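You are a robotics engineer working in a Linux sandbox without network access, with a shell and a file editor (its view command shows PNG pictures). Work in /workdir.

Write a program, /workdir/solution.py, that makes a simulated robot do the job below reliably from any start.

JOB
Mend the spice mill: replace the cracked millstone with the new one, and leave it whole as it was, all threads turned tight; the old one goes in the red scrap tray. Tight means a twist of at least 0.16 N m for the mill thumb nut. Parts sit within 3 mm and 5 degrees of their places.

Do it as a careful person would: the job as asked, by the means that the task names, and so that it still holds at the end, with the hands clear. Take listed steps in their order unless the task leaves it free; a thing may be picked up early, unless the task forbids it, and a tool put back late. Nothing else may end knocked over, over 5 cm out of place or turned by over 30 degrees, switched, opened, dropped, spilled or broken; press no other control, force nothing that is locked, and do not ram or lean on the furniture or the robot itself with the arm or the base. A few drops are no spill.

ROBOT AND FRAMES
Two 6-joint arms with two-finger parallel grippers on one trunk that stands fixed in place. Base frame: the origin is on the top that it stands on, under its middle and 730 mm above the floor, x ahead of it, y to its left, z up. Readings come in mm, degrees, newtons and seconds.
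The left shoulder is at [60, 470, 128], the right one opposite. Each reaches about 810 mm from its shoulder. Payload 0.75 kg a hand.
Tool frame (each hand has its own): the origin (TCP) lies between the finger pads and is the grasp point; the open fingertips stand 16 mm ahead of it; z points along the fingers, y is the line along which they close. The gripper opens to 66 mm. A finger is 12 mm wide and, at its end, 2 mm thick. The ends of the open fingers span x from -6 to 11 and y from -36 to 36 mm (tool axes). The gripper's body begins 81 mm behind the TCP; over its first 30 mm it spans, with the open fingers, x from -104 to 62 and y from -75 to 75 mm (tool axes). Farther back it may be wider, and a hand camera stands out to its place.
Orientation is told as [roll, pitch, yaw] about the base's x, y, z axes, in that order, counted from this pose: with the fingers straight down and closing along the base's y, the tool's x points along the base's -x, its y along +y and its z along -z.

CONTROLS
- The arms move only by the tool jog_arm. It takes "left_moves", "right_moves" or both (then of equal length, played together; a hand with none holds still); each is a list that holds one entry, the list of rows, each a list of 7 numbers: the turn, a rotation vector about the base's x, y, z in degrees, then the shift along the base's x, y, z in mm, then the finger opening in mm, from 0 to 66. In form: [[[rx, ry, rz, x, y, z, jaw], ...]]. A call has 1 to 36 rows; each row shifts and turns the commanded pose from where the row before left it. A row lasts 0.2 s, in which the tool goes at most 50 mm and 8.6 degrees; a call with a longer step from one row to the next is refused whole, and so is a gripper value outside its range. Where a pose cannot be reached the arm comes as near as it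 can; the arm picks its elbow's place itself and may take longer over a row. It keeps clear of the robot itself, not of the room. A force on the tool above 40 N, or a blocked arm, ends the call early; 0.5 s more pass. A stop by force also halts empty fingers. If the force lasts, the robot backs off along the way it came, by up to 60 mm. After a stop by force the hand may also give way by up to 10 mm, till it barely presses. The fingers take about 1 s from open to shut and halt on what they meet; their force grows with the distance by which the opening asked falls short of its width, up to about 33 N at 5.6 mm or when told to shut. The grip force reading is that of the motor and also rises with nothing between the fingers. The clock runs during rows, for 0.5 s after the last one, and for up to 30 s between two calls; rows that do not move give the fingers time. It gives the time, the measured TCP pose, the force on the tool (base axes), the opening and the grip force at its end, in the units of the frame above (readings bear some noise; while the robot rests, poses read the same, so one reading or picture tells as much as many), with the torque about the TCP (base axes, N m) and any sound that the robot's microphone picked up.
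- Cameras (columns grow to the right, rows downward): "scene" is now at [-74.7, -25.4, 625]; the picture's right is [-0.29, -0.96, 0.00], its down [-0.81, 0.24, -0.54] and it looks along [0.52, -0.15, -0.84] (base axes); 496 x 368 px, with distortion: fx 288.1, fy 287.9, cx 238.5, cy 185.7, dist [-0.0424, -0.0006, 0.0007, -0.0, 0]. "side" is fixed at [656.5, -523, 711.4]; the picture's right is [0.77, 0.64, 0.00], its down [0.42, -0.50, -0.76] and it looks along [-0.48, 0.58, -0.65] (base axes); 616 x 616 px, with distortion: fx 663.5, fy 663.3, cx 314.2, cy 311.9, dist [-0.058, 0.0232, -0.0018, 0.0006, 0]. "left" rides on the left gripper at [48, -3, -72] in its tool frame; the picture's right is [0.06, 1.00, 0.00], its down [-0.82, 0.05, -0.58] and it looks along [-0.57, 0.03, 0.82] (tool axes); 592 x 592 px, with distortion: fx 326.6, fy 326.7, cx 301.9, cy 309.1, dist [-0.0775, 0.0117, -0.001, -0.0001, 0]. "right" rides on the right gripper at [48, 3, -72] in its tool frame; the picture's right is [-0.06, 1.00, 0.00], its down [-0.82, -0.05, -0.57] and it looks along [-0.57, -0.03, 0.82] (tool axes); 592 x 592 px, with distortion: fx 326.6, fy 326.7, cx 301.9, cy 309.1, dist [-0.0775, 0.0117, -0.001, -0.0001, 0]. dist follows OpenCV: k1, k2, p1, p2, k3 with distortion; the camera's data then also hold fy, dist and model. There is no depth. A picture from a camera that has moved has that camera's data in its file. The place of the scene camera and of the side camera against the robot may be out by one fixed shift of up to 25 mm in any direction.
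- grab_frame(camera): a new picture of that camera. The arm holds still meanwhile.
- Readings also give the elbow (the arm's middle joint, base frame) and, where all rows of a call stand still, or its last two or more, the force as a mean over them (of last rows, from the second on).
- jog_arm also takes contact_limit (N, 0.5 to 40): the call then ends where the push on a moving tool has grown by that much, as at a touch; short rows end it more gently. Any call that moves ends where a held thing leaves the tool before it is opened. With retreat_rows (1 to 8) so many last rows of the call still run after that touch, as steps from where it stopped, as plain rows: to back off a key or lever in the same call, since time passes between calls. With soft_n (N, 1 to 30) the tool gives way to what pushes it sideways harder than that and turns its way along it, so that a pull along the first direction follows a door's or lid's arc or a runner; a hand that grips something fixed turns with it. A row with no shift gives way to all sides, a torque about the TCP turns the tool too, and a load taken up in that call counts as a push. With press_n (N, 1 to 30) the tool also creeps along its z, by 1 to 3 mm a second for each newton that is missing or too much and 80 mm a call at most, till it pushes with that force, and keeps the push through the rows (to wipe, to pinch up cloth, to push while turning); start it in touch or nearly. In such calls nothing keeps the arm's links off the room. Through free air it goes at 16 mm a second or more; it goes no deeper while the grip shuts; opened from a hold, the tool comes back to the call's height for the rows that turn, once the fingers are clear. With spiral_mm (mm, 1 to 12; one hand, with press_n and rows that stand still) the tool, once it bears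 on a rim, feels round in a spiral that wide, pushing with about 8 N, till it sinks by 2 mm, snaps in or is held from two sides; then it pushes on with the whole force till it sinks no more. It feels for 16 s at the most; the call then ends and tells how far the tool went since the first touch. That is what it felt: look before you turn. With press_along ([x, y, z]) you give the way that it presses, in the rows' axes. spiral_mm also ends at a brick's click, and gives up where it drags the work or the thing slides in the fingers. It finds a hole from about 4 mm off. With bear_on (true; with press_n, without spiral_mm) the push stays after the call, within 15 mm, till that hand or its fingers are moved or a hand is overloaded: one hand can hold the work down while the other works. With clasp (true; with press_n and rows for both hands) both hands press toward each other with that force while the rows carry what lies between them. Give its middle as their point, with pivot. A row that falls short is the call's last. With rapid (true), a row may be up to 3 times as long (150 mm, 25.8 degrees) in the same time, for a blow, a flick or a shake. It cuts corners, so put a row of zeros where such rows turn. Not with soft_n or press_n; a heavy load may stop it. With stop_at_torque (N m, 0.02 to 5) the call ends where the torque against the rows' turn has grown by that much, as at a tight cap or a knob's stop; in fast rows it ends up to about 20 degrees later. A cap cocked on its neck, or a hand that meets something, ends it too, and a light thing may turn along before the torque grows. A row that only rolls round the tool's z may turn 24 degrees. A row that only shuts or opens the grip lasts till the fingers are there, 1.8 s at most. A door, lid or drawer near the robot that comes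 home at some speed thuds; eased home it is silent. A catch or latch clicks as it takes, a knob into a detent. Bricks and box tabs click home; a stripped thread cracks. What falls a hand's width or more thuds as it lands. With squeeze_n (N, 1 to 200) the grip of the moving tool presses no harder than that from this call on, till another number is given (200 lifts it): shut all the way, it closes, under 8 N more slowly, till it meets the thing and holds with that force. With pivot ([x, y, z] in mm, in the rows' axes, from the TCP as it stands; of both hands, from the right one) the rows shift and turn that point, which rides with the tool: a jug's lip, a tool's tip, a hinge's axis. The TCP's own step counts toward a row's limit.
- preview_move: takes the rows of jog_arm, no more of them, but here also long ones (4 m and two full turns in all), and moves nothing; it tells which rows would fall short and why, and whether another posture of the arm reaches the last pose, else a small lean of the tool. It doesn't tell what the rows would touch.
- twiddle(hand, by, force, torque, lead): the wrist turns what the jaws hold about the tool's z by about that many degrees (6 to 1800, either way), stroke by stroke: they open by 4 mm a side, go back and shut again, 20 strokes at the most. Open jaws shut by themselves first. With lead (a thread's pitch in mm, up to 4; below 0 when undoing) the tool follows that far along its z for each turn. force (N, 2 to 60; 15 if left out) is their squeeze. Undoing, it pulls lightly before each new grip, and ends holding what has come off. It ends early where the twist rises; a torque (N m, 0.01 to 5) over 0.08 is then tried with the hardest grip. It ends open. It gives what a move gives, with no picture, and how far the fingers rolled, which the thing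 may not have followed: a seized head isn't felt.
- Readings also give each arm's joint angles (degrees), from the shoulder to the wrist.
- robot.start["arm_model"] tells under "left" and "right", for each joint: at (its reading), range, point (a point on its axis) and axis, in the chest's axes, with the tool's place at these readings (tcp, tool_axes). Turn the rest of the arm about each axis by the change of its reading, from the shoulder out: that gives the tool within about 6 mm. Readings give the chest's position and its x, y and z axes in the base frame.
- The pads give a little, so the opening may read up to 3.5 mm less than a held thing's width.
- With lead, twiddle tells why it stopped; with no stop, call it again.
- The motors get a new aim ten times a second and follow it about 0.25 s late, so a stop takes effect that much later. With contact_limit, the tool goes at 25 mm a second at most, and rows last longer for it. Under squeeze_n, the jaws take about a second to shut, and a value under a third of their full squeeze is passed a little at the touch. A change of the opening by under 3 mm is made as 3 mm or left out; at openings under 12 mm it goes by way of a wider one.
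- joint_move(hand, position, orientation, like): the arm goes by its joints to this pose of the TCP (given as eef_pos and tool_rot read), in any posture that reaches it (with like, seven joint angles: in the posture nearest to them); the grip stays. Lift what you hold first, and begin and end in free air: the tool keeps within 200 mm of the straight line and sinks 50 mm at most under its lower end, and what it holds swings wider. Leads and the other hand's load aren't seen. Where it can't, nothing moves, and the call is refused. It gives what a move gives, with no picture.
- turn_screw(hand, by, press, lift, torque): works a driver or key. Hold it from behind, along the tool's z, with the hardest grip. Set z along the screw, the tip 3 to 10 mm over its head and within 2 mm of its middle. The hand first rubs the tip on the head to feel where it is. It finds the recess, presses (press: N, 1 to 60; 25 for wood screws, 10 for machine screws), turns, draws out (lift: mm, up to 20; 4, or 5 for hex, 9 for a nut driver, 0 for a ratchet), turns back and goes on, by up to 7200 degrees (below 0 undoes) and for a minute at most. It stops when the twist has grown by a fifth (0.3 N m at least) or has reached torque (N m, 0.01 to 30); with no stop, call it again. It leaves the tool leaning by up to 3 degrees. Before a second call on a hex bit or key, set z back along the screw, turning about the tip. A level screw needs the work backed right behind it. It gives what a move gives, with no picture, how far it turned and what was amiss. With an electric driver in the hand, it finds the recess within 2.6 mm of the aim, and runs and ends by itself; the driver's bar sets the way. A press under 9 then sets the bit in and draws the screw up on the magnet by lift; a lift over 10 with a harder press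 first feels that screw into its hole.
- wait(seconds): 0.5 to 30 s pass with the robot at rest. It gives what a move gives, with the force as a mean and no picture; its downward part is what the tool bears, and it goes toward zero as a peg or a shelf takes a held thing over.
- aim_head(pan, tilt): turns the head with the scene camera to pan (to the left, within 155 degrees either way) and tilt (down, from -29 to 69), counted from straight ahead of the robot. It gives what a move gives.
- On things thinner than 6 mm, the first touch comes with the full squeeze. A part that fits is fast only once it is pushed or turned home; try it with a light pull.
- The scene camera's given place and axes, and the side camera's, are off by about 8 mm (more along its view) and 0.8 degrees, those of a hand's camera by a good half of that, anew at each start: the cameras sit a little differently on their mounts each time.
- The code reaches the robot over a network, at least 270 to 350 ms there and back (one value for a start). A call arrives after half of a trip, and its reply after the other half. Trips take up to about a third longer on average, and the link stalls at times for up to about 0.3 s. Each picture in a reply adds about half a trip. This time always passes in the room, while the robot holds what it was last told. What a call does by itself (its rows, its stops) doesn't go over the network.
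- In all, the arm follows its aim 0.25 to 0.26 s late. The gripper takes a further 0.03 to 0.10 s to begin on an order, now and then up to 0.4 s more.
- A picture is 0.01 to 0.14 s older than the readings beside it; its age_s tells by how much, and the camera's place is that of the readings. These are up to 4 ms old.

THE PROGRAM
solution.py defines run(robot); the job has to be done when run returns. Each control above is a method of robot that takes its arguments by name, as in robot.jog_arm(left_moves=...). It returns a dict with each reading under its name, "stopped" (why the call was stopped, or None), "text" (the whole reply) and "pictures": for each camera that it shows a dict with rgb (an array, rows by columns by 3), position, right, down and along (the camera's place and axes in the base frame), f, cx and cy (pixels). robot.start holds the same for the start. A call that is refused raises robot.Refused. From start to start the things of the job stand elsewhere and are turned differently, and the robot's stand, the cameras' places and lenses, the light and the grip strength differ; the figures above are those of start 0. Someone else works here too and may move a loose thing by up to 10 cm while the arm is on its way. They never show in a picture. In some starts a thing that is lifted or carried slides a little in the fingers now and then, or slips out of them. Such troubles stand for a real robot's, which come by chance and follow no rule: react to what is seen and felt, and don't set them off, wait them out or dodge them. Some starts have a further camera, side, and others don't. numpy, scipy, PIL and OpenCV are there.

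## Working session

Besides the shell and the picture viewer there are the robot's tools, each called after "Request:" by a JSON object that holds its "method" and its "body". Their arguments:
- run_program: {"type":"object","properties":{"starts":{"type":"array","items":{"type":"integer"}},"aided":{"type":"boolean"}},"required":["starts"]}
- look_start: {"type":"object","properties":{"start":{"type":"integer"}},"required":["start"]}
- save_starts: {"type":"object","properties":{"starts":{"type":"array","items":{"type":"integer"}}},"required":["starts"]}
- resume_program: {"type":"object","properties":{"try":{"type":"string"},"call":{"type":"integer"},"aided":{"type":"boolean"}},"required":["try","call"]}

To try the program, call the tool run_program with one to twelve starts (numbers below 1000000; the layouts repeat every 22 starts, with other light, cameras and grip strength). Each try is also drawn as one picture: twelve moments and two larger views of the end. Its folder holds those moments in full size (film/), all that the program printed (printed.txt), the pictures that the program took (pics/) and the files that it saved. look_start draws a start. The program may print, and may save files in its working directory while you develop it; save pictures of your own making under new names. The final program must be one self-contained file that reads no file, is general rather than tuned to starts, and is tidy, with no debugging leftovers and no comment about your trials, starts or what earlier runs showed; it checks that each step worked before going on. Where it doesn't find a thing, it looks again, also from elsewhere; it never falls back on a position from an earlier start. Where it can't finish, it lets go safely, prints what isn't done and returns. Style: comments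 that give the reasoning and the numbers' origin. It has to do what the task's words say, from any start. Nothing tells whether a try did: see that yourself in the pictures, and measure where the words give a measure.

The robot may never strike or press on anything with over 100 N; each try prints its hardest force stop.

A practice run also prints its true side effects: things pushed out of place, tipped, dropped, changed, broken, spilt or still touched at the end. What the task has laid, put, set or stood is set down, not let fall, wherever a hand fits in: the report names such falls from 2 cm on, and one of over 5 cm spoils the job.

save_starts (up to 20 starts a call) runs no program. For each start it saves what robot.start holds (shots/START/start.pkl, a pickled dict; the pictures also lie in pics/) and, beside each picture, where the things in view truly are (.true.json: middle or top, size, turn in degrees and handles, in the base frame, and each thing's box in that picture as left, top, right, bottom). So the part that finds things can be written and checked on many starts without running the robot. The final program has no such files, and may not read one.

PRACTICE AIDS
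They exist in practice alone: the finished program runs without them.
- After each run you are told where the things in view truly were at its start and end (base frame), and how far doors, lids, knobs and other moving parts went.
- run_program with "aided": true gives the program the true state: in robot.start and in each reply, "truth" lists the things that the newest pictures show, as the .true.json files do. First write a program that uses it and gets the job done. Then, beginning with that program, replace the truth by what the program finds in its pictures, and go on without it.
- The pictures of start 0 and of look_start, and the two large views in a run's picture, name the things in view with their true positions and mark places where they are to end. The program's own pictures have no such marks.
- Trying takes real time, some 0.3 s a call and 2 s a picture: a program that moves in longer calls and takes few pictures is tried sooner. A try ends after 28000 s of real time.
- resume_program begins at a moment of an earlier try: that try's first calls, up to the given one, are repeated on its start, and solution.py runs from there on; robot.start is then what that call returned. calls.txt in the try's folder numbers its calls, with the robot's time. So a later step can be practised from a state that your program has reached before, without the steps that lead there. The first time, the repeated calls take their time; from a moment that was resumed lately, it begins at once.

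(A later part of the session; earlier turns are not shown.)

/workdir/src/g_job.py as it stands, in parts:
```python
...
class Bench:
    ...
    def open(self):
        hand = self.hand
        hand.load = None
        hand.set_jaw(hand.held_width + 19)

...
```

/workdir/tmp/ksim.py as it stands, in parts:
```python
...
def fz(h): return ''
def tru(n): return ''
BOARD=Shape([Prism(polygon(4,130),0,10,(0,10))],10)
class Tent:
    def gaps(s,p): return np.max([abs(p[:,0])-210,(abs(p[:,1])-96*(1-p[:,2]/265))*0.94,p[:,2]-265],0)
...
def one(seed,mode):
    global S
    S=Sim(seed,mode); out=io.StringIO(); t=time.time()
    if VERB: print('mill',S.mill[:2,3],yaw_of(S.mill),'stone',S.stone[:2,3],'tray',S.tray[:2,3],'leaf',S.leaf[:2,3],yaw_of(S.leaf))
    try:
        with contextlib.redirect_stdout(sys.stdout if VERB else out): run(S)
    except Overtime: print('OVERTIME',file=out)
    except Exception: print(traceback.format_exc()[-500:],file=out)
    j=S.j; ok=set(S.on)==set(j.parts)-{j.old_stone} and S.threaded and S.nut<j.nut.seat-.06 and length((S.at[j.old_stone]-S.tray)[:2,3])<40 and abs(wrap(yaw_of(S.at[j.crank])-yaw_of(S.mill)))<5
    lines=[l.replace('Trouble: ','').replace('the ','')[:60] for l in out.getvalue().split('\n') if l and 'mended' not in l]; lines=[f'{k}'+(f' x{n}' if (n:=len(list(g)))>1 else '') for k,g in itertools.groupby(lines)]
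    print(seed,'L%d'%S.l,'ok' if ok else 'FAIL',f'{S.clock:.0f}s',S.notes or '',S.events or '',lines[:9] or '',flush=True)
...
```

```bash
cd /workdir; sed -n 271,530p src/g_job.py
```

```text
        """Look at the mill from four sides with three openings, to learn the hand's offsets."""
        hand, fingers_seen = self.hand, False
        unknown = [self.crank] if self.crank_yaw is None else []
        hand.expect_mill(self.mill)
        for roll, height, opening, doubt in ((0, 160, 30, 15), (65, 145, 50, 5), (-65, 145, 66, 5), (0, 130, 66, 3)):
            hand.jaw = opening
            view = self.overlook(roll, height)
            fingers_seen |= self.see_fingers(view)
            if not any(self.see_mill(view, wider, unknown) for wider in (doubt, 15, 45)):
                raise Trouble('the mill is not in view')
        if not fingers_seen:
            raise Trouble('the fingers cannot be made out')
        if length((hand.mill - self.mill)[:2, 3]) > 45:
            # The mill itself has been moved since the head saw it.
            shape = self.mill_shape([self.crank])
            fit = self.survey().view.find(shape, hand.mill, (25, 25, 15, 1.5, 1.5, 5), 40, tries=5)
            self.mill = fit.at if fit.support > 0.5 else hand.mill
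        hand.trained, hand.scene_shift = True, (hand.mill - self.mill)[:3, 3] * [1, 1, 0]
        dbg(' state', hand.state)

    def effort(self, hand, *places):
        """A hand's way to the farthest of the mill and these places; far more if the leaflet stands in it."""
        ways = [np.linspace(hand.arm.shoulder, place, 30) for place in (self.mill[:3, 3], *places)]
        return max(length((way[-1] - way[0])[:2]) + 1000 * (self.leaflet[cell_of(way)].min() < 30) for way in ways)

    def nearest(self, *places):
        return min(self.hands, key=lambda hand: self.effort(hand, *places))

    def use(self, hand):
        """Work on with this hand; the other one goes to rest."""
        if self.hand and self.hand.load:
            return
        if hand is not self.hand:
            if self.hand:
                self.rest(self.hand)
            self.hand = hand
            dbg('USE', hand.side)
            if hand.trained:
                hand.loosen(4)
                self.find_mill()
        if not hand.trained:
            self.train()
        # The two hands' ideas of a place differ by some centimetres.
        change, self.shift = pose(hand.scene_shift - self.shift), hand.scene_shift
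        self.tray = change @ self.tray
        for part in self.parts:
            part.at = change @ part.at

    # ---- Taking ----

    def pad(self, part):
        """The nut is held on the roll axis, so that it can be turned."""
        return PAD - [1.2, 0, 0] if part is self.nut else PAD

    def grasp(self, part, at, lean, side=0.0, arm=None):
        """The tool's pose for holding a part that has this pose.  It is turned by 'side'
        from the crank's arm, or for the other parts from the way out from the shoulder."""
        # Fingers that lean far dip one corner of their tips, so they go a little higher.
        place = carry(at, (part.hold + max(0, lean - 25) / 8) * UP)
        towards = yaw_of(at) if part is self.crank else bearing(place - (arm or self.hand.arm).shoulder)
        goal = leaning(place, towards + side, lean, self.pad(part))
        return nudged(goal, np.r_[0, 0, 0, np.degrees(np.cross(UP, at[:3, 2]))], place)

    def sides(self, part):
        """The sides from which a part can be taken, the best first.  The fingers take
        the crank along its arm, or as far off as keeps the last joint off its stop at the mill."""
        if part is not self.crank:
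            return sorted(range(-120, 121, 30), key=abs)
        mill = self.hand.mill
        roll = bearing(mill[:3, 3] - self.hand.arm.shoulder) - yaw_of(mill) - self.crank_yaw
        return [side for side in sorted(range(-30, 31, 5), key=abs) if abs(wrap(roll - side)) < 153]

    def lean(self, part, *places, arm=None):
        """The lean at which an arm can take a part over the spindle and to these places."""
        over = carry(self.hand.mill, (SPINDLE_TOP + part.hold + 55) * UP)
        places = [over] + [place * [1, 1, 0] + (part.hold + 80) * UP for place in places]
        return 0 if part in (self.nut, self.crank) else (arm or self.hand.arm).lean_for(places, PAD)

    def hover(self, part):
        """How far above the grasp the fingertips are well over the part's top."""
        return part.shape.height - part.hold + 13

    def close(self, part, at, squeeze=None, handle=None, width=None):
        hand = self.hand
        hand.set_jaw(0, squeeze_n=squeeze or part.squeeze)
        dbg(' close', part.name, gap_between(hand.goal, hand.at), hand.width, hand.reply[hand.side + '_grip_force'])
        if not -4.5 < hand.width - (width or part.width) < 2:
            raise Trouble(f'the fingers did not close on the {part.name}')
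        hand.load, hand.grip, hand.held_width = part, inverse(hand.at) @ at, hand.width
        hand.handle = part.hold * UP if handle is None else handle

    def open(self):
        hand = self.hand
        hand.load = None
        hand.set_jaw(hand.held_width + 19)

    def lose(self, part, at):
        """Note that a part is no longer where it was thought to be."""
        if part in self.fitted:
            self.fitted.remove(part)
        part.lost, part.at, part.hand = True, flat(at), None

    def check_on_mill(self, part):
        """Look from where the hand is, and measure the mill and this part on it."""
        view = self.hand.look()
        if not self.see_mill(view):
            self.find_mill()
            raise Trouble('the mill has moved')
        if not self.see_on_mill(view, part):
            self.lose(part, self.hand.mill @ part.on_mill)
            raise Trouble(f'the {part.name} is not in its place')

    def grasp_on_mill(self, part, lean, side):
        hand = self.hand
        hand.jaw = part.opening

        def goal():
            return self.grasp(part, hand.mill @ upright(part.on_mill[:3, 3], yaw_of(part.on_mill)), lean, side)

        self.approach(raised(goal(), self.hover(part)), PAD)
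        self.check_on_mill(part)
        if length(gap_between(hand.goal, goal(), PAD)[[0, 1, 5]]) > 7:
            raise Trouble(f'the {part.name} has moved')
        hand.descend(goal(), PAD)
        self.close(part, hand.mill @ part.on_mill)

    def credible(self, view, part, fit):
        """Edges alone also fit the mill, the other parts and the leaflet's drawings.  So a part has
        to be mostly in sight, have its own colour, rest on something, and not be inside anything."""
        if not fit:
            return False
        mill, foot, points = self.mill_shape([part]), part.shape.foot(fit.at), carry(fit.at, part.shape.stuff)
        seen = view.in_sight(points, view.blinds + [(mill, self.hand.mill)])
        if seen.mean() < 0.4 or foot[2] < -12 or not self.leaflet[cell_of(foot - self.shift)]:
            return False
        columns, rows = np.round(view.project(points[seen])).astype(int).T
        tints, (least, most) = view.tints[rows, columns], TINTS[part.shape]
        on_mill = carry(inverse(self.hand.mill), points)
        # The new stone's place is known from the head's picture only, to about 12 mm.
        gaps = np.min([other.shape.gaps(carry(inverse(other.at), points))
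                       for other in self.parts if other not in (part, *self.fitted)] + [np.full(len(points), 99)], 0)
        return (((tints > least) & (tints < most)).all(1).mean() > 0.45
                and (mill.solid(on_mill) | (gaps < -12)).mean() < 0.2
                and (foot[2] < 16 or min(gaps.min(), mill.gaps(on_mill).min()) < 6))

    def find_on_table(self, part):
        """Look for a part where it was left, and as far round about as someone may have moved it."""
        hand, place = self.hand, part.at[:3, 3] * [1, 1, 0]
        hand.jaw = OPEN
        view = self.look_at(place + part.shape.height * UP, 120)
        for within in (25, 120):
            fit = self.see_part(view, part, upright(place + 3 * UP, yaw_of(part.at)), within,
                                range(0, part.period or 1, 15), [(self.mill_shape(), hand.mill)], 10)
            if (fit and within < 50 and fit.support > 0.8) or self.credible(view, part, fit):
                part.at = fit.at
                return
        self.lose(part, part.at)
        raise Trouble(f'the {part.name} is not where it was left')

    def pick_up(self, part, grasp, hover, handle=None, width=None):
        """Take a part from the table; grasp(pose) gives the tool's pose for it."""
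        hand, goal = self.hand, grasp(part.at)
        dbg('PICK UP', part.name, hand.arm.posture(goal))
        way = part.at[:3, 2] if handle is None else -goal[:3, 2]
        hand.jaw = min(OPEN, (width or part.width) + 20)
        part.tried.append(goal)
        self.approach(pose(hover * way) @ goal, PAD)
        fit = self.see_part(hand.look(), part, part.at, 6)
        if not fit or length(gap_between(goal, grasp(fit.at), PAD)[:2]) > 8:
            raise Trouble(f'the {part.name} has moved')
        part.at = fit.at
        hand.descend(grasp(part.at), PAD, way)
        self.close(part, part.at, None, handle, width)
        part.tried = []
        hand.rise(15, PAD)
        self.see_load()

    # ---- Putting ----

    def lower(self, at, tight, last, guided=-np.inf):
        """Lower the held part along the z of the pose 'at', slowly near the heights in
        'tight', down to the height 'last'.  Gives whether something held it up.  Below
        the height 'guided' the mill leads the part, and the hand goes along with that."""
        hand = self.hand
        mouth, line = hand.grip[:3, 3], at @ inverse(hand.grip)
        height, free = hand.goal[2, 3] - line[2, 3], [np.clip(hand.force, -4, 3)]
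        while height > last:
            if height < guided:
                drift = gap_between(hand.goal, hand.at, mouth)[:3] * [1, 1, 0]
                sideways = (hand.force - np.median(free[:6], 0)) * [1, 1, 0]
                # The arm gives about a millimetre to the newton; readings stray by 3 N.
                give = 0.4 * sideways * max(0, 1 - 3 / (length(sideways) + 1e-6))
                hand.goal, line = pose(drift) @ hand.goal, pose(drift + give) @ line
            height -= np.clip(min([height - z - 4 for z in tight if height > z - 4.5], default=0), 1.5, 7)
            hand.step(raised(line, height), mouth)
            # A joint may just have stuck; then a little more push sets it going.
            for push in range(5):
                behind = gap_between(hand.goal, hand.at, mouth)[2]
                dbg(' again' if push else ' lower', height, gap_between(hand.goal, hand.at, mouth), fz(hand), hand.hang)
                if behind > 0.3 and hand.force[2] > np.median(free, 0)[2] + 8 or push == 4:
                    return True
                if behind < 2.5:
                    break
                hand.step(hand.goal, mouth)
            free.append(hand.force)
        return False

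    def held_as(self, place, yaw=None, period=None, roll=0.0):
        """The held part's pose upright at a place, with the last joint at 'roll', or as
        nearly so as the wanted yaw, give or take whole periods, allows."""
        hand = self.hand
        natural = (yaw_of(hand.at @ hand.grip) + bearing(place - hand.arm.shoulder)
                   - bearing(hand.at[:3, 1]) + 90 - roll)
        return upright(place, natural + (wrap(yaw - natural, period) if period else 0))

    def bring(self, at):
        """Bring the held part to this pose, in free air."""
        self.approach(at @ inverse(self.hand.grip), self.hand.grip[:3, 3])

    def ease_off(self, share=1.5):
        """Take back the push with which the held part was set down."""
        hand = self.hand
        hand.shove([[0, 0, share * max(0, hand.at[2, 3] - hand.goal[2, 3]), 0, 0, 0]])

    def let_go(self):
        hand, part = self.hand, self.hand.load
        part.at = hand.at @ hand.grip
        self.open()
        dbg(' opened', gap_between(part.at, hand.at @ hand.grip), tru(part.name))
        hand.rise(10, PAD)
        hand.go(raised(hand.at, self.hover(part) + 5), pace=10)

    def set_down(self, place, floor=0.0):
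        """Stand the held part at a place, and see that it stands there."""
        hand, part = self.hand, self.hand.load
        dbg('SET DOWN', part.name, place)
        self.see_load()
        if not self.lower(self.held_as(place * [1, 1, 0]), (floor + 3, floor - 3), floor - 12):
            raise Trouble(f'the {part.name} did not touch down')
        dbg(' touched', (hand.at @ hand.grip)[2, 3], tru(part.name))
        if (hand.at @ hand.grip)[2, 3] > floor + 9:
            raise Trouble(f'something is in the way of the {part.name}')
        self.ease_off()
        self.let_go()
        view = hand.look()
        fit = self.see_part(view, part, part.at, 6)
        if not fit:
            self.lose(part, part.at)
            raise Trouble(f'the {part.name} does not stand where it was put')
        part.at, part.hand = fit.at, hand
        return view
```

```bash
cd /workdir; cat src/h_astray.py
```

```text
# --------------------------------------------------------------------------
# Parts that have gone astray: finding them, and standing them up again.
# --------------------------------------------------------------------------

KNOB = np.array([66.0, 0.0, 24.5])   # the crank's knob, 20 mm thick, by which it is held when it has fallen over
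LEANS = np.arange(-50, 51, 2.5)      # beyond these the gripper's body would be lower than the table


def erecting(grip):
    """The lean at which a part that is held like this stands upright."""
    return np.degrees(np.arctan2(-grip[0, 2], -grip[2, 2]))


class Recovery(Bench):

    def on_spindle(self, part):
        """Whether a part that has gone missing near the mill has dropped onto the spindle."""
        hand = self.hand
        if length((part.at - hand.mill)[:2, 3]) > 110:
            return False
        view = self.overlook()
        self.see_mill(view)
        fits = [self.see_part(view, part, upright(carry(hand.mill, height * UP), yaw_of(part.at)), 5,
                              range(0, part.period or 1, 15), [(self.mill_shape(), hand.mill)], 6, 0.55)
                for height in (part.seat, *part.tight)]
        fit = max((fit for fit in fits if self.credible(view, part, fit)), key=lambda fit: fit.score, default=None)
        if not fit or length((fit.at - hand.mill)[:2, 3]) > 8 or tilt_of(fit.at) > 15:
            return False
        part.on_mill = inverse(hand.mill) @ fit.at
        self.fitted.append(part)
        self.see_on_mill(view, part)
        return True

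    def strays(self, part):
        """Places of things on what was bare table: those that are not known parts first, then the nearest."""
        new = cv2.erode(self.bare.astype(np.uint8), disc(5)) & ~self.survey().bare
        _, _, sizes, middles = cv2.connectedComponentsWithStats(new.astype(np.uint8))
        places = [(GROUND[int(row), int(column)] + self.shift) * [1, 1, 0]
                  for (column, row), size in zip(middles[1:], sizes[1:, 4]) if size > 8]
        known = [other.at[:3, 3] for other in self.parts if other not in (part, *self.fitted)]
        dbg(' strays', places)
        return sorted(places, key=lambda place: (any(length((place - other)[:2]) < 55 for other in known),
                                                 length(place - part.at[:3, 3])))

    def places_to_look(self, part):
        """Places and heights: where it was last, what the head sees, and then what is hidden from the head."""
        last, mill = part.at[:3, 3] * [1, 1, 0], self.hand.mill[:3, 3]
        yield last, (2,)
        yield from ((place, (2, 20)) for place in self.strays(part)[:3])
        yield mill, (35, 70, 105)
        yield from ((mill + 110 * heading(angle), (2, 35)) for angle in range(0, 360, 90))
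        yield self.tray[:3, 3], (4,)
        yield from ((last + 170 * heading(angle), (2,)) for angle in range(0, 360, 60))

    def see_anyhow(self, view, part, place, within, heights):
        """The best fit over all the ways in which the part may lie, flat or propped on something."""
        shape, blinds, trials = part.shape, [(self.mill_shape(), self.hand.mill)], []
        for height, (tilt, spin) in itertools.product(heights, [(0, 0), *part.rests, (20, 0), (45, 0)]):
            bearings = range(0, 360 if 0 < tilt < 180 else part.period or 1, 15)
            guesses = [shape.laid(place + height * UP, tilt, towards, spin) for towards in bearings]
            # A propped part has more freedom to fit by chance, so it has to fit better.
            bias, slant = (0.05, 8) if tilt in (20, 45) else (0, 3)
            doubt = (10, 10, 6, slant, slant, 8)
            for start in view.starts(shape, guesses, within, blinds, 3):
                fit = view.refine(shape, start, start, doubt, blinds, (10, 5, 2.5))
                if fit.support > 0.35 and self.credible(view, part, fit):
                    trials.append((fit.score - bias, fit, start, doubt, bias))
        best = (0.44, None)   # true fits score 0.47 to 0.87
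        for _, fit, start, doubt, bias in sorted(trials, key=lambda trial: -trial[0])[:4]:
            fit = view.settle(shape, fit, start, doubt, part.hold * UP, blinds)
            dbg(' anyhow', part.name, shape.foot(fit.at), tilt_of(fit.at), fit.support, fit.score - bias, fit.count, tru(part.name))
            if fit.score - bias > best[0] and fit.support > 0.62 and self.credible(view, part, fit):
                best = fit.score - bias, fit
        return best[1]

    def search(self, part):
        """Find a part, however it lies: first from afar, then from close by to be sure."""
        for place, heights in self.places_to_look(part):
            if self.effort(self.hand, place) > 620:
                self.use(self.nearest(place))
            hand, cell = self.hand, cell_of(place - self.shift)
            if (self.effort(hand, place) > 750 or length((place - hand.arm.shoulder)[:2]) < 150
                    or length(place) < 60 or not self.inland[cell]):
                continue
            hand.jaw = OPEN
            fit = self.see_anyhow(self.look_at(place, 170), part, place, 120, heights)
            for roll in (0, 70, -70) if fit else ():
                foot = part.shape.foot(fit.at)
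                part.at = fit.at   # so that the hand keeps clear of it
                view = self.look_at(foot, 3 * min(part.radius, 35) + 12, roll)
                close = self.see_anyhow(view, part, foot * [1, 1, 0], 15, (2, foot[2]) if foot[2] > 8 else (2,))
                if close:
                    part.at = close.at
                    return
        raise Trouble(f'the {part.name} is not to be found')

    def easiest(self, options, opening, part, limit=25):
        """Of some (cost, tool's pose, label), the label of the best that the arm can take up, if any.
        A mm of room that is lacking counts like 2 degrees, and so does a pose that has failed before."""
        arm, best = self.hand.arm, (np.inf, None)
        for cost, goal, label in sorted(options, key=lambda option: option[0]):
            crowding = self.crowding(goal, opening, part) if cost < best[0] else np.inf
            cost += 2 * crowding + sum(max(0, 50 - length(gap_between(goal, tried)[3:])) for tried in part.tried)
            if cost < best[0] and crowding < limit and arm.reaches(goal) and arm.reaches(raised(goal, 70)):
                cost += 0.04 * abs(arm.posture(goal)[[3, 5]]).sum()
                best = (cost, label) if cost < best[0] else best
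        dbg(' easiest', best[0], best[1] if np.size(best[1]) < 3 else '')
        return best[1]

    def handy(self, part, lean, limit):
        """The side from which a part on the table can be taken in the usual way, if there is one."""
        options = [(0.2 * abs(side), self.grasp(part, part.at, lean, side), side) for side in self.sides(part)]
        dbg(' handy', part.name, tilt_of(part.at), len(part.tried), lean, self.crowding(options[0][1], part.opening, part))
        return self.easiest(options, part.opening, part, limit) if tilt_of(part.at) < 20 and len(part.tried) < 3 else None

    def pick_up_anyhow(self, part):
        """Take a part across a level diameter, leaning towards its top as far as is needed to right it."""
        handle, width = (KNOB, 20) if part is self.crank else (part.hold * UP, part.width)

        def grasp(at, side, lean):
            # An upright or upturned part can be taken from any side; a lying one only along its axis.
            towards = side + (bearing(at[:3, 2]) if lying else 0)
            goal = leaning(carry(at, handle), towards, lean)
            tips = carry(goal, Fingers(width).hull())[:, 2].min()
            return raised(goal, max(0, part.shape.foot(at)[2] + 2.5 - tips))

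        lying, options = 20 < tilt_of(part.at) < 160, []
        for side, lean in itertools.product(range(0, 360, 180 if lying else 20), LEANS[::2]):
            goal = grasp(part.at, side, lean)
            # The leans at which it would then stand or lie.  The camera's side of the
            # gripper can dip by 50 degrees, the mount's by 38.
            erect = erecting(inverse(goal) @ part.at)
            cost = min(tilt / 2 + 2 * max(0, needed - 50, -38 - needed) + 0.15 * abs(needed)
                       for tilt, _ in [(0, 0), *part.rests] for needed in (erect - tilt, erect + tilt))
            options.append((cost + 0.15 * abs(lean), goal, (side, lean)))
        way = self.easiest(options, min(OPEN, width + 20), part)
        if way is None:
            raise Trouble(f'the hand cannot get at the {part.name}')
        self.pick_up(part, lambda at: grasp(at, *way), part.radius + 15, handle, width)

    def set_down_anyhow(self, place):
        """Set the held part down upright, or else on its side as a step towards that."""
        hand, part, options = self.hand, self.hand.load, []
        if length((hand.at - hand.mill)[:2, 3]) < 80:
            hand.rise(CLEAR - self.underside(hand.at), PAD)
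        for towards, lean in itertools.product(range(0, 360, 30), LEANS):
            at = leaning(place, towards, lean) @ hand.grip
            at = pose(place - part.shape.foot(at)) @ at
            cost = min(tilt / 2 + 2 * abs(tilt_of(at) - tilt) for tilt, _ in [(0, 0), *part.rests])
            # On its side, it should point a way from which the arm can right it next.
            if tilt_of(at) > 45 and not hand.arm.reaches(leaning(place + 15 * UP, bearing(at[:3, 2]), -42)):
                cost += 40
            options.append((cost, at @ inverse(hand.grip), at))
        at = self.easiest(options, hand.width + 19, part)
        if at is None:
            raise Trouble(f'there is no way to set the {part.name} down')
        self.bring(raised(at, 18))
        self.see_load()
        dbg('LAY', part.name, tilt_of(at), tilt_of(hand.at @ hand.grip), hand.joints)
        if not self.lower(at, (3, -3), -14):
            raise Trouble(f'the {part.name} did not touch down')
        self.ease_off()
        self.let_go()

    def retrieve(self, part):
        """Find a lost part, and leave it upright and in a place where it is easily taken.  The
        hand turns it by up to 90 degrees at a time, so one that is upside down takes two goes."""
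        if self.hand.load is not part and self.on_spindle(part):
            part.lost = False
        for _ in range(5):
            if not part.lost:
                return
            if self.hand.load is not part:
                self.search(part)
                if not part.awkward and self.handy(part, self.lean(part, part.at[:3, 3]), 15) is not None:
                    part.lost = False
                    return
            place = self.free_spot(part, [self.hand])[1] + self.shift
            if self.hand.load is not part:
                self.pick_up_anyhow(part)
            self.set_down_anyhow(place)
            part.awkward, part.hand = False, self.hand
        raise Trouble(f'the {part.name} cannot be stood up')
```

```bash
cd /workdir; cat src/i_job.py
```

```text
# --------------------------------------------------------------------------
# The job.
# --------------------------------------------------------------------------

PITCH = 1.25           # of the spindle's thread
THREAD_START = 160.6   # the height of the nut's underside at which it comes free: six turns up
PATIENCE = 3600.0      # seconds after which trouble ends the job; without any it takes about 1400
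TIGHT = 0.25           # N m above the free twist: half as much again as asked, a little less than as found


class Job(Recovery):

    def __init__(self, robot):
        super().__init__(robot)
        self.left = []   # the steps that are still to do

    # ---- Taking the mill apart ----

    def note_crank(self):
        """The way the crank points tells that of the six-sided keys under it as well."""
        self.use(self.nearest())
        for roll in (0, 65, -65):
            view = self.overlook(roll, 160)
            if self.see_mill(view, 3, [self.crank]) and self.see_on_mill(view, self.crank, range(0, 360, 10)):
                self.crank_yaw = yaw_of(self.crank.on_mill)
                for part in (self.old_stone, self.sleeve):
                    part.on_mill = upright(part.seat * UP, self.crank_yaw)
                return
        raise Trouble('the crank is not in view')

    def take(self, part, *places):
        """Get a part into the hand from wherever it is, in a way that suits these places."""
        hand = self.hand
        if hand.load is part:
            return
        if part not in self.fitted:
            self.find_on_table(part)
            lean = self.lean(part, part.at[:3, 3], *places)
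            side = self.handy(part, lean, 20)
            if side is None:
                part.lost = part.awkward = True
                raise Trouble(f'the {part.name} lies awkwardly')
            self.pick_up(part, lambda at: self.grasp(part, at, lean, side), self.hover(part))
            return
        dbg('TAKE OFF', part.name, self.lean(part, *places))
        if part is self.nut:
            self.undo_nut()
        else:
            self.grasp_on_mill(part, self.lean(part, *places), self.sides(part)[0])
        self.fitted.remove(part)
        hand.loosen(1.5)
        hand.rise(SPINDLE_TOP + 8 - (hand.at @ hand.grip)[2, 3], hand.grip[:3, 3])
        self.see_load()

    def set_aside(self, part):
        if part.hand:
            return
        # The nut and the crank need fingers that point straight down, which only the nearer arm can do.
        free = part in self.fitted and part not in (self.nut, self.crank) and not self.hand.load
        hand, place = self.free_spot(part, self.hands if free else [self.hand])
        self.use(hand)
        place = part.shape.laid(place + self.shift, 0, bearing(place - hand.arm.shoulder))[:3, 3]
        self.take(part, place)
        self.bring(raised(self.held_as(place), 16))
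        self.set_down(place)

    def see_tray(self, view, within):
        fit = view.find(TRAY, self.tray, (within, within, 5, 2, 2, 10), within, (0, -15, 15, -30, 30), tries=5)
        dbg(' tray', fit.at[:3, 3], gap_between(self.tray, fit.at), fit.support, fit.count, tru('red scrap tray'))
        # A held stone leaves some 30 of the tray's 200 edge points in sight.
        if fit.support > 0.7 and fit.count > 15:
            self.tray = flat(fit.at)
        return fit.support > 0.7 or fit.count <= 15

    def find_tray(self):
        """Look at the tray from above; if it has been moved, search wider and from other sides."""
        if not self.hand.load:
            self.hand.jaw = OPEN
        for within, roll in ((30, 0), (120, 0), (120, 70), (120, -70)):
            view, before = self.look_at(self.tray[:3, 3] + 15 * UP, 160, roll), self.tray
            if self.see_tray(self.see_load() if self.hand.load else view, within) and self.tray is not before:
                return
        raise Trouble('the tray is not in view')

    def place_in_tray(self):
        """The tray's middle, or at the end of the arm's reach its near end.
        The stone has 34 mm to spare each way along the tray and 24 mm across."""
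        back = carry(inverse(self.tray), self.hand.arm.shoulder * [1, 1, 0])
        return carry(self.tray, np.clip(back * max(0, 1 - 680 / length(back)), (-22, -12, 0), (22, 12, 0)))

    def scrap(self, part):
        self.use(self.nearest(self.tray[:3, 3]))
        self.find_tray()
        aim = self.place_in_tray()
        self.take(part, aim)
        self.bring(raised(self.held_as(aim), 50))
        if not self.see_tray(self.see_load(), 10) or length(self.place_in_tray() - aim) > 12:
            raise Trouble('the tray has moved')
        self.see_tray(self.set_down(aim, TRAY_FLOOR), 20)
        dbg(' IN TRAY', (inverse(self.tray) @ part.at)[:3, 3], tilt_of(part.at))
        if (abs((inverse(self.tray) @ part.at)[:2, 3]) > (40, 30)).any() or tilt_of(part.at) > 8:
            raise Trouble(f'the {part.name} does not lie flat in the tray')

    # ---- Putting it together ----

    def carrier(self, part):
        """The loose part into or onto which this one has to fit."""
        return {self.sleeve: self.new_stone, self.hopper: self.hood, self.crank: self.sleeve}.get(part)

    def seat_for(self, part):
        """The held part's pose over its seat, at the height zero."""
        mill, yaw, place, carrier = self.hand.mill, self.crank_yaw, np.zeros(3), self.carrier(part)
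        if carrier and part.period:
            yaw += wrap(yaw_of(carrier.on_mill) - yaw, 60)
        if part in (self.hopper, self.crank):
            place = carry(carrier.on_mill, carrier.shape.height * UP) * [1, 1, 0]
        return self.held_as(carry(mill, place), yaw + yaw_of(mill), part.period, -ROLL * (part is self.nut))

    def wiggle(self, part, sizes):
        """Pressing lightly, feel about for the way in; True once the part sinks.  The arm
        is so soft that the part starts to slide only once the circle is some mm wide."""
        hand = self.hand
        mouth, start = hand.grip[:3, 3], (hand.at @ hand.grip)[2, 3]
        angles = np.arange(1, 17) * np.pi / 4
        for size in sizes:
            sway = np.sin(angles / 2) * (min(2 * size, 8) if part.period else 0)
            radius = np.r_[0.5, np.ones(13), 0.5, 0] * size
            hand.shove(np.column_stack([radius * np.cos(angles), radius * np.sin(angles), np.zeros((16, 3)), sway]), mouth)
            dbg(' wiggle', size, gap_between(hand.goal, hand.at, mouth), fz(hand), (hand.at @ hand.grip)[2, 3] - start)
            if (hand.at @ hand.grip)[2, 3] < start - 0.9:
                return True
        return False

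    def insert(self, part, at):
        """Lower the held part onto the mill; True if it has reached its seat."""
        hand = self.hand
        seat, guided = THREAD_START if part is self.nut else part.seat, part.tight[0] - 5
        for _ in range(8):
            if not self.lower(at, (*part.tight, seat), seat - 7, guided):
                raise Trouble(f'the {part.name} did not touch down')
            self.see_mill(self.see_load(), 2)
            now = inverse(hand.mill) @ hand.at @ hand.grip
            dbg(' held up at', now[:3, 3], np.degrees(now[:2, 2]), 'to seat', gap_between(self.seat_for(part), hand.at @ hand.grip), tru(part.name))
            if now[2, 3] < seat + (1.3 if part is self.nut else 3):
                part.on_mill = now
                return True
            if not self.wiggle(part, (1.5, 3) if now[2, 3] < guided else (1.5, 3, 4.5, 6)):
                return False
            hand.goal, at = hand.at, flat(hand.at @ hand.grip)
        return False

    def put_on(self, part):
        dbg('PUT ON', part.name)
        hand = self.hand
        hover = max(SPINDLE_TOP + 5, part.tight[0] + 9)
        if part.shape in (STONE, HOOD):
            # These hide most of the mill, so it is first looked at from 85 mm round the waist.
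            at = raised(self.seat_for(part), CLEAR + 8)
            swing = np.degrees(85 / length((at[:3, 3] - hand.arm.shoulder)[:2]))
            self.travel(nudged(at, np.r_[0, 0, 0, swing * UP], hand.arm.shoulder) @ inverse(hand.grip))
            view = self.see_load()
            if not any(self.see_mill(view, doubt) for doubt in (3, 15, 45)):
                raise Trouble('the mill is not in view')
        for attempt in range(8):
            aim = self.seat_for(part)
            self.bring(raised(aim, hover))
            view = self.see_load()
            if not any(self.see_mill(view, doubt) for doubt in (2, 15, 45)):
                raise Trouble('the mill is not in view')
            if part in (self.hopper, self.crank):
                self.see_on_mill(view, self.carrier(part))
            at = self.seat_for(part)
            if length((at - aim)[:2, 3]) > 5:
                continue
            # From the third try on, the aim goes round the measured place.
            if self.insert(part, pose(0.22 * (attempt > 1) * attempt * heading(137 * attempt)) @ at):
                return
            hand.rise(hover + 3 - (hand.at @ hand.grip)[2, 3], hand.grip[:3, 3])
        raise Trouble(f'the {part.name} does not go on')

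    def seated(self, part):
        """Whether the part was last seen in its place.  The loose crank droops by 6 degrees."""
        off, tilt = part.on_mill[:3, 3] - part.seat * UP, tilt_of(part.on_mill)
        swing = wrap(yaw_of(part.on_mill) - self.crank_yaw)
        dbg(' SEATED?', part.name, part in self.fitted, off, tilt, wrap(swing, part.period or 1))
        return (part in self.fitted and abs(off[2]) < 2.5 and length(off[:2]) < 3.5
                and (tilt < 9 and abs(swing) < 5 if part is self.crank else tilt < 4))

    def refit(self, part):
        self.use(self.nearest() if part is self.crank else part.hand or self.nearest(part.at[:3, 3]))
        hand = self.hand
        if self.seated(part):
            return
        self.take(part)
        self.put_on(part)
        self.ease_off()
        for _ in range(2 if part.period else 0):
            # Back to the way it pointed at first; the nut will drag it 2 degrees clockwise.
            lacking = wrap(self.crank_yaw + 1.5 - yaw_of(inverse(hand.mill) @ hand.at @ hand.grip), part.period)
            if abs(lacking) > 1.2:
                hand.shove([[0, 0, 0, 0, 0, lacking]], hand.grip[:3, 3])
        part.on_mill = upright(part.seat * UP, yaw_of(inverse(hand.mill) @ hand.at @ hand.grip))
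        self.fitted.append(part)
        self.let_go()
        hand.loosen(1.5)
        self.overlook()
        self.check_on_mill(part)
        if not self.seated(part):
            raise Trouble(f'the {part.name} does not sit in its place')

    # ---- The nut ----

    def regrip(self, roll, squeeze, height):
        """Open, wind the last joint to 'roll', come back onto the axis, and close again."""
        hand, nut = self.hand, self.nut
        self.open()
        hand.roll(roll - hand.aim[5])
        nut.on_mill = pose(height * UP)
        self.check_on_mill(nut)
        goal = hand.goal = hand.arm.stance(carry(hand.mill, (height + nut.hold) * UP), self.pad(nut), 0, roll)
        dbg(' regrip', gap_between(goal, hand.at, PAD), nut.on_mill[:3, 3], height)
        for tolerance in (1.1, 1.1, 1.3, 1.8, 2.2, 2.6):
            if length(gap_between(hand.at, goal, PAD)[:3] * [1, 1, 0.5]) > tolerance:
                hand.step(goal, PAD, reverse=True)
                dbg('  centre', gap_between(goal, hand.at, PAD))
        self.close(nut, hand.mill @ nut.on_mill, squeeze)

    def undo_nut(self):
        """Ends with the nut free in the hand.  The last stroke spans the thread's end,
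        so that the fingers never open round a nut that merely lies on the spindle."""
        hand, nut = self.hand, self.nut
        self.grasp_on_mill(nut, 0, -150)
        height = nut.on_mill[2, 3] if nut.on_mill[2, 3] > nut.seat + 1.5 else nut.seat
        hand.roll(-40, pace=4)   # it is tight over the first 30 degrees
        dbg(' break', hand.twist, hand.width, fz(hand), tru(nut.name))
        hand.roll(-250)
        height += PITCH * 290 / 360
        for _ in range(14):
            if height > THREAD_START + 0.2:
                before, free = hand.at[2, 3], hand.force[2]
                hand.rise(6, PAD)
                dbg(' pull', hand.at[2, 3] - before, hand.force[2] - free, fz(hand))
                if hand.force[2] > -9:
                    return
                hand.shove([[0, 0, -6, 0, 0, 0]])
            sweep = ROLL if height > THREAD_START - 1 else 145
            # A light grip lets the nut climb, and does not drag the mill about.
            self.regrip(sweep, 15, min(height, THREAD_START))
            if nut.on_mill[2, 3] < height - 2:
                height = nut.on_mill[2, 3]
            hand.roll(-2 * sweep)
            height += PITCH * 2 * sweep / 360
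            dbg(' stroke', hand.twist, fz(hand), tru(nut.name))
        raise Trouble('the nut does not come off')

    def start_nut(self):
        """Ends with the nut in the hand and on the thread; gives its height."""
        hand, nut = self.hand, self.nut
        if nut in self.fitted and nut.on_mill[2, 3] < THREAD_START - 1:
            self.grasp_on_mill(nut, 0, 150)
            return nut.on_mill[2, 3] - 0.7
        self.take(nut)
        self.put_on(nut)
        self.fitted.append(nut)
        hand.roll(ROLL - hand.aim[5], pace=12)
        dbg(' started', hand.twist, fz(hand), (hand.at @ hand.grip)[2, 3], tru(nut.name))
        height = THREAD_START - PITCH * 2 * ROLL / 360
        self.regrip(-150, 15, height)
        return height

    def do_up_nut(self):
        self.use(self.nearest())
        hand, nut = self.hand, self.nut
        height = self.start_nut()
        # Whole strokes down to a turn above the seat.  The count of turns is the
        # finer measure; the pictures tell whether the nut has followed them.
        for stroke in range(12):
            left = (height - nut.seat) / PITCH * 360 - 360
            if left < 60:
                break
            hand.shove([[0, 0, -1, 0, 0, 0]])
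            hand.roll(min(300, left))
            height -= PITCH * min(300, left) / 360
            dbg(' stroke', stroke, hand.twist, fz(hand), (hand.at @ hand.grip)[2, 3], tru(nut.name))
            self.regrip(-150, 15, height)
            height = max(height, nut.on_mill[2, 3] - 1.2)
        else:
            raise Trouble('the nut does not take the thread')
        hand.set_jaw(0, squeeze_n=200)
        self.tighten()
        hand.roll(-2)
        self.let_go()
        self.overlook()
        self.check_on_mill(nut)
        dbg(' NUT', nut.on_mill[:3, 3], tilt_of(nut.on_mill))
        if nut.on_mill[2, 3] > nut.seat + 2.5:
            raise Trouble('the nut is tight but not down')

    def tighten(self):
        """Turn on in small steps until the twist has grown by enough.  It grows by
        0.01 N m a degree, so a step of 18 degrees cannot overdo it."""
        hand, twists, strained = self.hand, [], 0
        for _ in range(90):
            # The roll joint's own friction reads as up to 0.07 N m.
            free = np.clip(np.median(twists[:5]), -0.03, 0.09) if twists else 0.0
            load = twists[-1] - free if twists else 0.0
            strained += load > 0.8 * TIGHT
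            if load > TIGHT or strained > 6:
                return
            if hand.aim[5] > ROLL - 18:
                self.regrip(-150, 200, self.nut.seat)
            hand.roll(18 if load < 0.05 else 3, pace=6)
            twists.append(-hand.twist)
            dbg(' tighten', hand.joints[5], hand.aim[5] - hand.joints[5], hand.twist, hand.width, fz(hand), tru(self.nut.name))
        raise Trouble('the nut does not come tight')

    # ---- From start to end ----

    def still_holds(self):
        """Whether the part is still in the fingers; the spindle between them reads under 11 mm."""
        try:
            return self.hand.width > 11 and bool(self.see_load())
        except Trouble:
            return False

    def get_clear(self):
        """After trouble: note a part that has slipped out, and bring the hand into free air."""
        hand = self.hand
        part = hand.load
        if part and part not in self.fitted and not self.still_holds():
            self.lose(part, hand.at @ hand.grip)
            hand.load = None
        if part in self.fitted:
            hand.load = None
        if hand.hang < hand.sag(hand.at) - 5:
            hand.shove([[0, 0, hand.sag(hand.at) - hand.hang - 2, 0, 0, 0]])
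        try:
            if hand.load:
                at = hand.at @ hand.grip
                on_spindle = length((at - hand.mill)[:2, 3]) < 20
                hand.rise(max(15, (SPINDLE_TOP + 8 - at[2, 3]) * on_spindle), hand.grip[:3, 3])
            else:
                hand.set_jaw(OPEN)
                hand.rise(20, PAD)
        except OutOfReach:
            hand.go(hand.aside(raised(hand.at, 40), 15), pace=10)

    def persist(self, step, *arguments):
        """Do a step; after trouble get clear, and try again from how things then stand."""
        for attempt in range(8):
            try:
                if attempt and self.hand:
                    self.get_clear()
                for part in self.parts:
                    if part.lost:
                        self.retrieve(part)
                return step(*arguments)
            except (Trouble, self.robot.Refused) as trouble:
                print(f'Trouble: {trouble}')
                dbg('TROUBLE', trouble)
                if attempt == 7 or max(hand.reply['clock'] for hand in self.hands) > PATIENCE:
                    raise

    def crank_stayed(self):
        """The nut drags the crank along a little as it comes tight.  A second look settles a doubt."""
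        for roll in (0, 65, -65):
            view = self.overlook(roll, 160)
            if self.see_mill(view) and self.see_on_mill(view, self.crank) and self.seated(self.crank):
                return True
        return False

    def work(self, *steps):
        """Work off some steps: each a description, a method and what that takes."""
        self.left = list(steps)
        while self.left:
            result = self.persist(*self.left[0][1:])
            del self.left[0]
        return result

    def mend(self):
        def taking_off(*parts):
            return [(f'take off the {part.name}', self.set_aside, part) for part in parts]

        def fitting(*parts):
            return [*((f'fit the {part.name}', self.refit, part) for part in parts),
                    ('turn the thumb nut tight', self.do_up_nut), ('check the crank', self.crank_stayed)]

        if self.work(('find the mill, the tray and the new millstone', self.find_things),
                     ('note the way the crank points', self.note_crank),
                     *taking_off(self.nut, self.crank, self.hopper, self.hood, self.sleeve),
                     ('put the cracked millstone in the scrap tray', self.scrap, self.old_stone),
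                     *fitting(self.new_stone, self.sleeve, self.hood, self.hopper, self.crank)):
            return
        self.nut.hand = None
        if not self.work(*taking_off(self.nut), *fitting(self.crank)):
            self.left = [('set the crank as it was',)]

    def withdraw(self, hastily):
        """Take the hands away.  A part that is still held is first stood on the table."""
        if hastily and self.hand:
            self.get_clear()
        if self.hand and self.hand.load:
            self.set_down_anyhow(self.free_spot(self.hand.load, [self.hand])[1] + self.shift)
        for hand in self.hands:
            self.rest(hand)


def run(robot):
    job = Job(robot)
    try:
        job.mend()
    except (Trouble, robot.Refused):
        print('Giving up.')
    for attempt in range(3):
        try:
            job.withdraw(hastily=bool(job.left or attempt))
            break
        except (Trouble, robot.Refused) as trouble:
            print(f'Trouble: {trouble}')
    else:
        job.left.append(('take the hands away',))
    print('Not done: ' + '; '.join(step[0] for step in job.left) if job.left else 'The mill is mended.')
```

```bash
cd /workdir/tmp; cat dev.py | head -40; sed -i 's/except Exception: print(traceback.format_exc()\[-500:\],file=out)/except Exception: print(traceback.format_exc()[-900:])/' ksim.py; timeout 500 python3 ksim.py plain 0 -v 2>&1 | tail -40
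```

```text
import sys, glob, pickle, time
sys.path.insert(0,'/workdir/tmp')
from mont import mont
for _f in sorted(glob.glob('/workdir/src/[a-y]_*.py')): exec(compile(open(_f).read(),_f,'exec'))
np.set_printoptions(suppress=True,precision=2,linewidth=190)
def load(run):
    L=pickle.load(open(f'/workdir/runs/{run}/log.pkl','rb'))
    for n,k,o in L:
        for p in o.get('pictures',{}).values():
            if p['rgb'].ndim<3: p['rgb']=cv2.imdecode(p['rgb'],cv2.IMREAD_UNCHANGED)
    return L
def frames(run,cam=None):
    L=load(run); out=[]; last=None
    for i,(n,k,o) in enumerate(L):
        if 'left_eef_pos' in o: last=o
        if n=='grab_frame' and (cam is None or k['camera']==cam): out.append(dict(i=i,cam=k['camera'],pic=o['pictures'][k['camera']],read=last,truth={t['name']:t for t in o.get('truth',[])}))
    return out
def overlay(v,items,zoom=2,crop=None,rot=True):
    im=cv2.resize(v.rgb,None,fx=zoom,fy=zoom,interpolation=cv2.INTER_CUBIC); allp=[]
    for it in items:
        shape,at=it[:2]; P,T=v.outline(shape,at,it[2] if len(it)>2 else ())
        if len(P)==0: continue
        px,n=v.across(P,T,at); off,w=v.steps_across(px,n,2.5); ok=((abs(off)<1)&(w>.2)).any(1); allp.append(px)
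        for p,o in zip(px,ok): cv2.circle(im,tuple(np.round(((p+.5)*zoom-.5)*8).astype(int)),8,(0,255,0) if o else (255,0,255),-1,cv2.LINE_AA,3)
    if crop and allp:
        a=np.vstack(allp); c=(a.min(0)+a.max(0))/2; h=min(295,max(60,(a.max(0)-a.min(0)).max()/2+crop)); c=np.clip(c,h,v.size-h); x0,y0=((c-h)*zoom).astype(int); n=int(2*h*zoom); im=im[max(y0,0):y0+n,max(x0,0):x0+n]
    return np.ascontiguousarray(im[::-1,::-1]) if rot else im
import json
def shot(s):
    T={}
    for f in glob.glob(f'/workdir/shots/{s%22}/pics/*.true.json')+glob.glob(f'/workdir/shots/{s}/pics/*.true.json'):
        d=json.load(open(f)); d=d if isinstance(d,list) else d.get('things',d)
        for t in d: T[t['name']]=t
    return pickle.load(open(f'/workdir/shots/{s}/start.pkl','rb')),T
SHOTS=sorted(int(p.split('/')[-1]) for p in glob.glob('/workdir/shots/*'))
mill [176. -84.] 109.0 stone [ 124. -318.] tray [186. 186.] leaf [-204.   78.] 94.0
er, self.hood, self.sleeve),
                 ^^^^^^^^^^^^^^^^^^^^^^^^^^^^^^^^^^^^^^^^^^^^^^^^^^^^^^^^^^^^^^^^^^^^^^^
                 ('put the cracked millstone in the scrap tray', self.scrap, self.old_stone),
                 ^^^^^^^^^^^^^^^^^^^^^^^^^^^^^^^^^^^^^^^^^^^^^^^^^^^^^^^^^^^^^^^^^^^^^^^^^^^^
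                 *fitting(self.new_stone, self.sleeve, self.hood, self.hopper, self.crank)):
                 ^^^^^^^^^^^^^^^^^^^^^^^^^^^^^^^^^^^^^^^^^^^^^^^^^^^^^^^^^^^^^^^^^^^^^^^^^^
  File "/workdir/src/i_job.py", line 378, in work
    result = self.persist(*self.left[0][1:])
  File "/workdir/src/i_job.py", line 359, in persist
    return step(*arguments)
  File "/workdir/src/i_job.py", line 23, in note_crank
    self.use(self.nearest())
    ~~~~~~~~^^^^^^^^^^^^^^^^
  File "/workdir/src/g_job.py", line 307, in use
    dbg('USE', hand.side)
    ^^^
NameError: name 'dbg' is not defined

0 L0 FAIL 15s   
```

```bash
cd /workdir/tmp; python3 - <<'E'
s=open('ksim.py').read()
s=s.replace("def tru(n): return ''\n","def tru(n): return ''\nimport dev; dev.dbg,dev.fz,dev.tru=dbg,fz,tru\n")
open('ksim.py','w').write(s)
E
time timeout 500 python3 ksim.py plain 0 -v 2>&1 | tail -60
```

```text
[197 391]  spot right [-125. -315.    0.] 75.9 1295.4
[197 391] TAKE OFF mill hood 0
[233 451] SET DOWN mill hood [-123.87 -316.19    0.  ]
[242 462]  touched 0.0 
[252 483]  spot right [ 235. -300.    0.] 60.0 1244.1
[252 483] TAKE OFF drive sleeve 0
[285 537] SET DOWN drive sleeve [ 236.13 -301.19    0.  ]
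[294 548]  touched 0.0 
[303 563] USE left
[311 589]  state [  0.   0.   0.   0.   0.   0.   0.   0.   0.   0.   0.   0. 176. -84.  19.]
[314 595] TAKE OFF cracked millstone 25
[352 655] SET DOWN cracked millstone [186. 186.   0.]
[365 671]  touched 4.0 
[372 680]  IN TRAY [-0.04 -0.04  4.  ] 0.0
[374 687] USE right
[376 694]  SEATED? new millstone False [0. 0. 0.] 0.0 -30.0
[379 700]  handy new millstone 0.0 0 0 0
[379 700]  easiest 0.0 0
[379 700] PICK UP new millstone [ 67.19 -25.85 151.37   0.01  54.53  -0.06]
[397 724] PUT ON new millstone
[433 776]  held up at [ 0.92  1.29 52.  ] [ 0. -0.] to seat [ 0.45  1.52 52.    0.    0.    0.  ] 
[444 793]  SEATED? new millstone True [0. 0. 0.] 0.0 1.5
[444 793]  SEATED? drive sleeve False [0. 0. 0.] 0.0 0.0
[447 799]  handy drive sleeve 0.0 0 0 0
[447 799]  easiest 0.0 0
[447 799] PICK UP drive sleeve [ 43.78 -10.23 136.9    0.01  53.38  -0.06]
[467 826] PUT ON drive sleeve
[501 873]  held up at [ 0.67  0.93 85.  ] [ 0. -0.] to seat [ 0.33  1.1  85.    0.    0.   -0.  ] 
[510 886]  SEATED? drive sleeve True [0. 0. 0.] 0.0 1.5
[510 886]  SEATED? mill hood False [0. 0. 0.] 0.0 0.0
[513 893]  handy mill hood 0.0 0 0 0
[513 893]  easiest 0.0 0
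[513 893] PICK UP mill hood [140.09 -13.31 135.77   0.01  57.59  -0.06]
[530 916] PUT ON mill hood
[570 974]  held up at [ 0.17  0.24 33.8 ] [ 0. -0.] to seat [ 0.09  0.28 33.8   0.    0.   -0.  ] 
[579 987]  SEATED? mill hood True [0. 0. 0.] 0.0 0.0
[579 987]  SEATED? mill hopper False [0. 0. 0.] 0.0 0.0
[582 992]  handy mill hopper 0.0 0 0 0
[582 992]  easiest 0.0 0
[582 992] PICK UP mill hopper [ 94.28   5.04 123.03   0.01  51.98  -0.06]
[600 1017] PUT ON mill hopper
[628 1056]  held up at [ 0.12  0.16 92.  ] [ 0. -0.] to seat [ 0.06  0.19 92.    0.    0.   -0.  ] 
[637 1069]  SEATED? mill hopper True [0. 0. 0.] 0.0 0.0
[637 1069]  SEATED? mill crank False [0. 0. 0.] 0.0 0.0
[640 1076]  handy mill crank 0.0 0 0 0
[640 1076]  easiest 0.0 0
[640 1076] PICK UP mill crank [117.2  -11.12 146.82   0.01  44.34  -0.06]
[656 1098] PUT ON mill crank
[677 1129]  held up at [  0.12   0.17 140.3 ] [ 0. -0.] to seat [  0.06   0.2  140.3    0.     0.     0.  ] 
[686 1142]  SEATED? mill crank True [0. 0. 0.] 0.0 1.5
[689 1148]  handy mill thumb nut 0.0 0 0 0
[689 1148]  easiest 0.0 0
[689 1148] PICK UP mill thumb nut [ 55.48   4.24 128.25   0.01  47.55  -0.06]
[706 1171] PUT ON mill thumb nut
[722 1202]  held up at [  0.04   0.06 160.6 ] [ 0. -0.] to seat [  0.02   0.07 160.6    0.     0.     0.  ] 
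[724 1213]  started 0.0  157.4 
[804 1381]  NUT [  0.     0.   152.71] 0.0
[806 1384]  SEATED? mill crank True [0. 0. 0.] 0.0 1.5
The mill is mended.
0 L0 ok 1391s   
real	0m34.986s
user	0m33.262s
sys	0m1.678s
```

```bash
cd /workdir/tmp; (timeout 560 python3 ksim.py plain 1:11 > k_a.txt 2>&1 &) ; timeout 560 python3 ksim.py plain 11:20 > k_b.txt 2>&1; sleep 30; cat k_a.txt k_b.txt
```

```text
1 L1 ok 1383s   
2 L2 FAIL 1118s   ['mill is not in view x8', 'Giving up.', 'Not done: fit mill hood; fit mill hopper; fit mill crank; tu']
3 L3 ok 1472s {'hand/table': (-2, 121)}  
4 L4 ok 1414s   
5 L5 ok 1409s   
6 L6 ok 1424s   
7 L7 ok 1386s   
8 L8 ok 1512s   
9 L9 FAIL 1113s   ['mill is not in view x8', 'Giving up.', 'Not done: fit mill hood; fit mill hopper; fit mill crank; tu']
11 L11 ok 1414s   
12 L12 ok 1400s   
13 L13 ok 1348s   
14 L14 ok 1413s   
15 L15 FAIL 1208s   ['mill is not in view x8', 'Giving up.', 'Not done: fit mill hood; fit mill hopper; fit mill crank; tu']
16 L16 FAIL 1121s   ['mill is not in view x8', 'Giving up.', 'Not done: fit mill hood; fit mill hopper; fit mill crank; tu']
17 L17 ok 1457s   
18 L18 ok 1375s   
19 L19 FAIL 1129s   ['mill is not in view x8', 'Giving up.', 'Not done: fit mill hood; fit mill hopper; fit mill crank; tu']
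```

```bash
cd /workdir; ls runs | tr '\n' ' '; for r in runs/02[2-5]_start*; do echo -n "$r: "; awk '/PUT ON mill hood/{f=1} /SEATED\? mill hood/{f=0} f&&/  mill /{print}' $r/out.txt | sed -E 's/.*\] +([0-9.]+) ([0-9]+) .*/\1:\2/' | tr '\n' ' '; echo; done; cd tmp; timeout 100 python3 ksim.py plain 2 -v 2>&1 | grep -A12 "PUT ON mill hood" | head -30
```

```text
002_start1 003_start10 004_start10 005_start1 005_start10 005_start4 005_start9 006_start1 006_start10 006_start4 007_start10 007_start4 008_start10 009_start10 010_start10 011_start10 011_start4 012_start10 013_start10 014_start10 015_start10 017_start1 017_start10 017_start4 017_start9 018_start0 018_start1 018_start10 018_start2 018_start4 018_start9 019_start0 019_start1 019_start2 019_start3 019_start5 019_start6 019_start8 019_start9 020_start10 020_start11 020_start12 020_start13 020_start14 020_start15 020_start16 020_start17 020_start18 020_start19 020_start4 020_start7 021_start0 021_start1 021_start11 021_start12 021_start13 021_start14 021_start15 021_start2 021_start3 021_start5 021_start7 021_start9 022_start22 022_start23 022_start24 022_start25 022_start26 022_start27 022_start28 022_start29 022_start30 022_start31 022_start32 022_start33 023_start13 024_start0 024_start1 024_start2 024_start4 025_start10 025_start11 025_start13 025_start15 025_start16 025_start17 025_start18 025_start19 025_start3 025_start4 025_start5 025_start8 026_start0 runs/022_start22: 
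runs/022_start23: 
runs/022_start24: 
runs/022_start25: 
runs/022_start26: 
runs/022_start27: 
runs/022_start28: 
runs/022_start29: 
runs/022_start30: 
runs/022_start31: 
runs/022_start32: 
runs/022_start33: 
runs/023_start13: 
runs/024_start0: 
runs/024_start1: 
runs/024_start2: 
runs/024_start4: 
runs/025_start10: 
runs/025_start11: 
runs/025_start13: 0.81:436 0.79:140 0.78:306 0.83:764 
runs/025_start15: 0.85:396 0.73:59 0.82:256 0.73:715 
runs/025_start16: 0.8:427 0.88:67 0.82:310 0.66:746 
runs/025_start17: 0.85:413 0.8:171 0.86:314 0.69:766 
runs/025_start18: 0.83:399 0.86:105 0.8:331 0.84:757 
runs/025_start19: 
runs/025_start3: 0.75:377 0.8:51 0.68:283 0.66:750 
runs/025_start4: 
runs/025_start5: 
runs/025_start8: 0.77:499 0.82:168 0.77:298 0.73:737 
[536 924] PUT ON mill hood
[545 942]  sim: mill not seen 54
[545 942]  sim: mill not seen 54
[545 942]  sim: mill not seen 54
Trouble: the mill is not in view
[545 942] TROUBLE the mill is not in view
[550 948]  SEATED? mill hood False [0. 0. 0.] 0.0 0.0
[550 948] PUT ON mill hood
[558 960]  sim: mill not seen 54
[558 960]  sim: mill not seen 54
[558 960]  sim: mill not seen 54
Trouble: the mill is not in view
[558 960] TROUBLE the mill is not in view
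[563 967]  SEATED? mill hood False [0. 0. 0.] 0.0 0.0
[563 967] PUT ON mill hood
[571 979]  sim: mill not seen 54
[571 979]  sim: mill not seen 54
[571 979]  sim: mill not seen 54
Trouble: the mill is not in view
[571 979] TROUBLE the mill is not in view
[576 985]  SEATED? mill hood False [0. 0. 0.] 0.0 0.0
[576 985] PUT ON mill hood
[584 998]  sim: mill not seen 54
[584 998]  sim: mill not seen 54
[584 998]  sim: mill not seen 54
Trouble: the mill is not in view
[584 998] TROUBLE the mill is not in view
[589 1004]  SEATED? mill hood False [0. 0. 0.] 0.0 0.0
[589 1004] PUT ON mill hood
[597 1017]  sim: mill not seen 54
```

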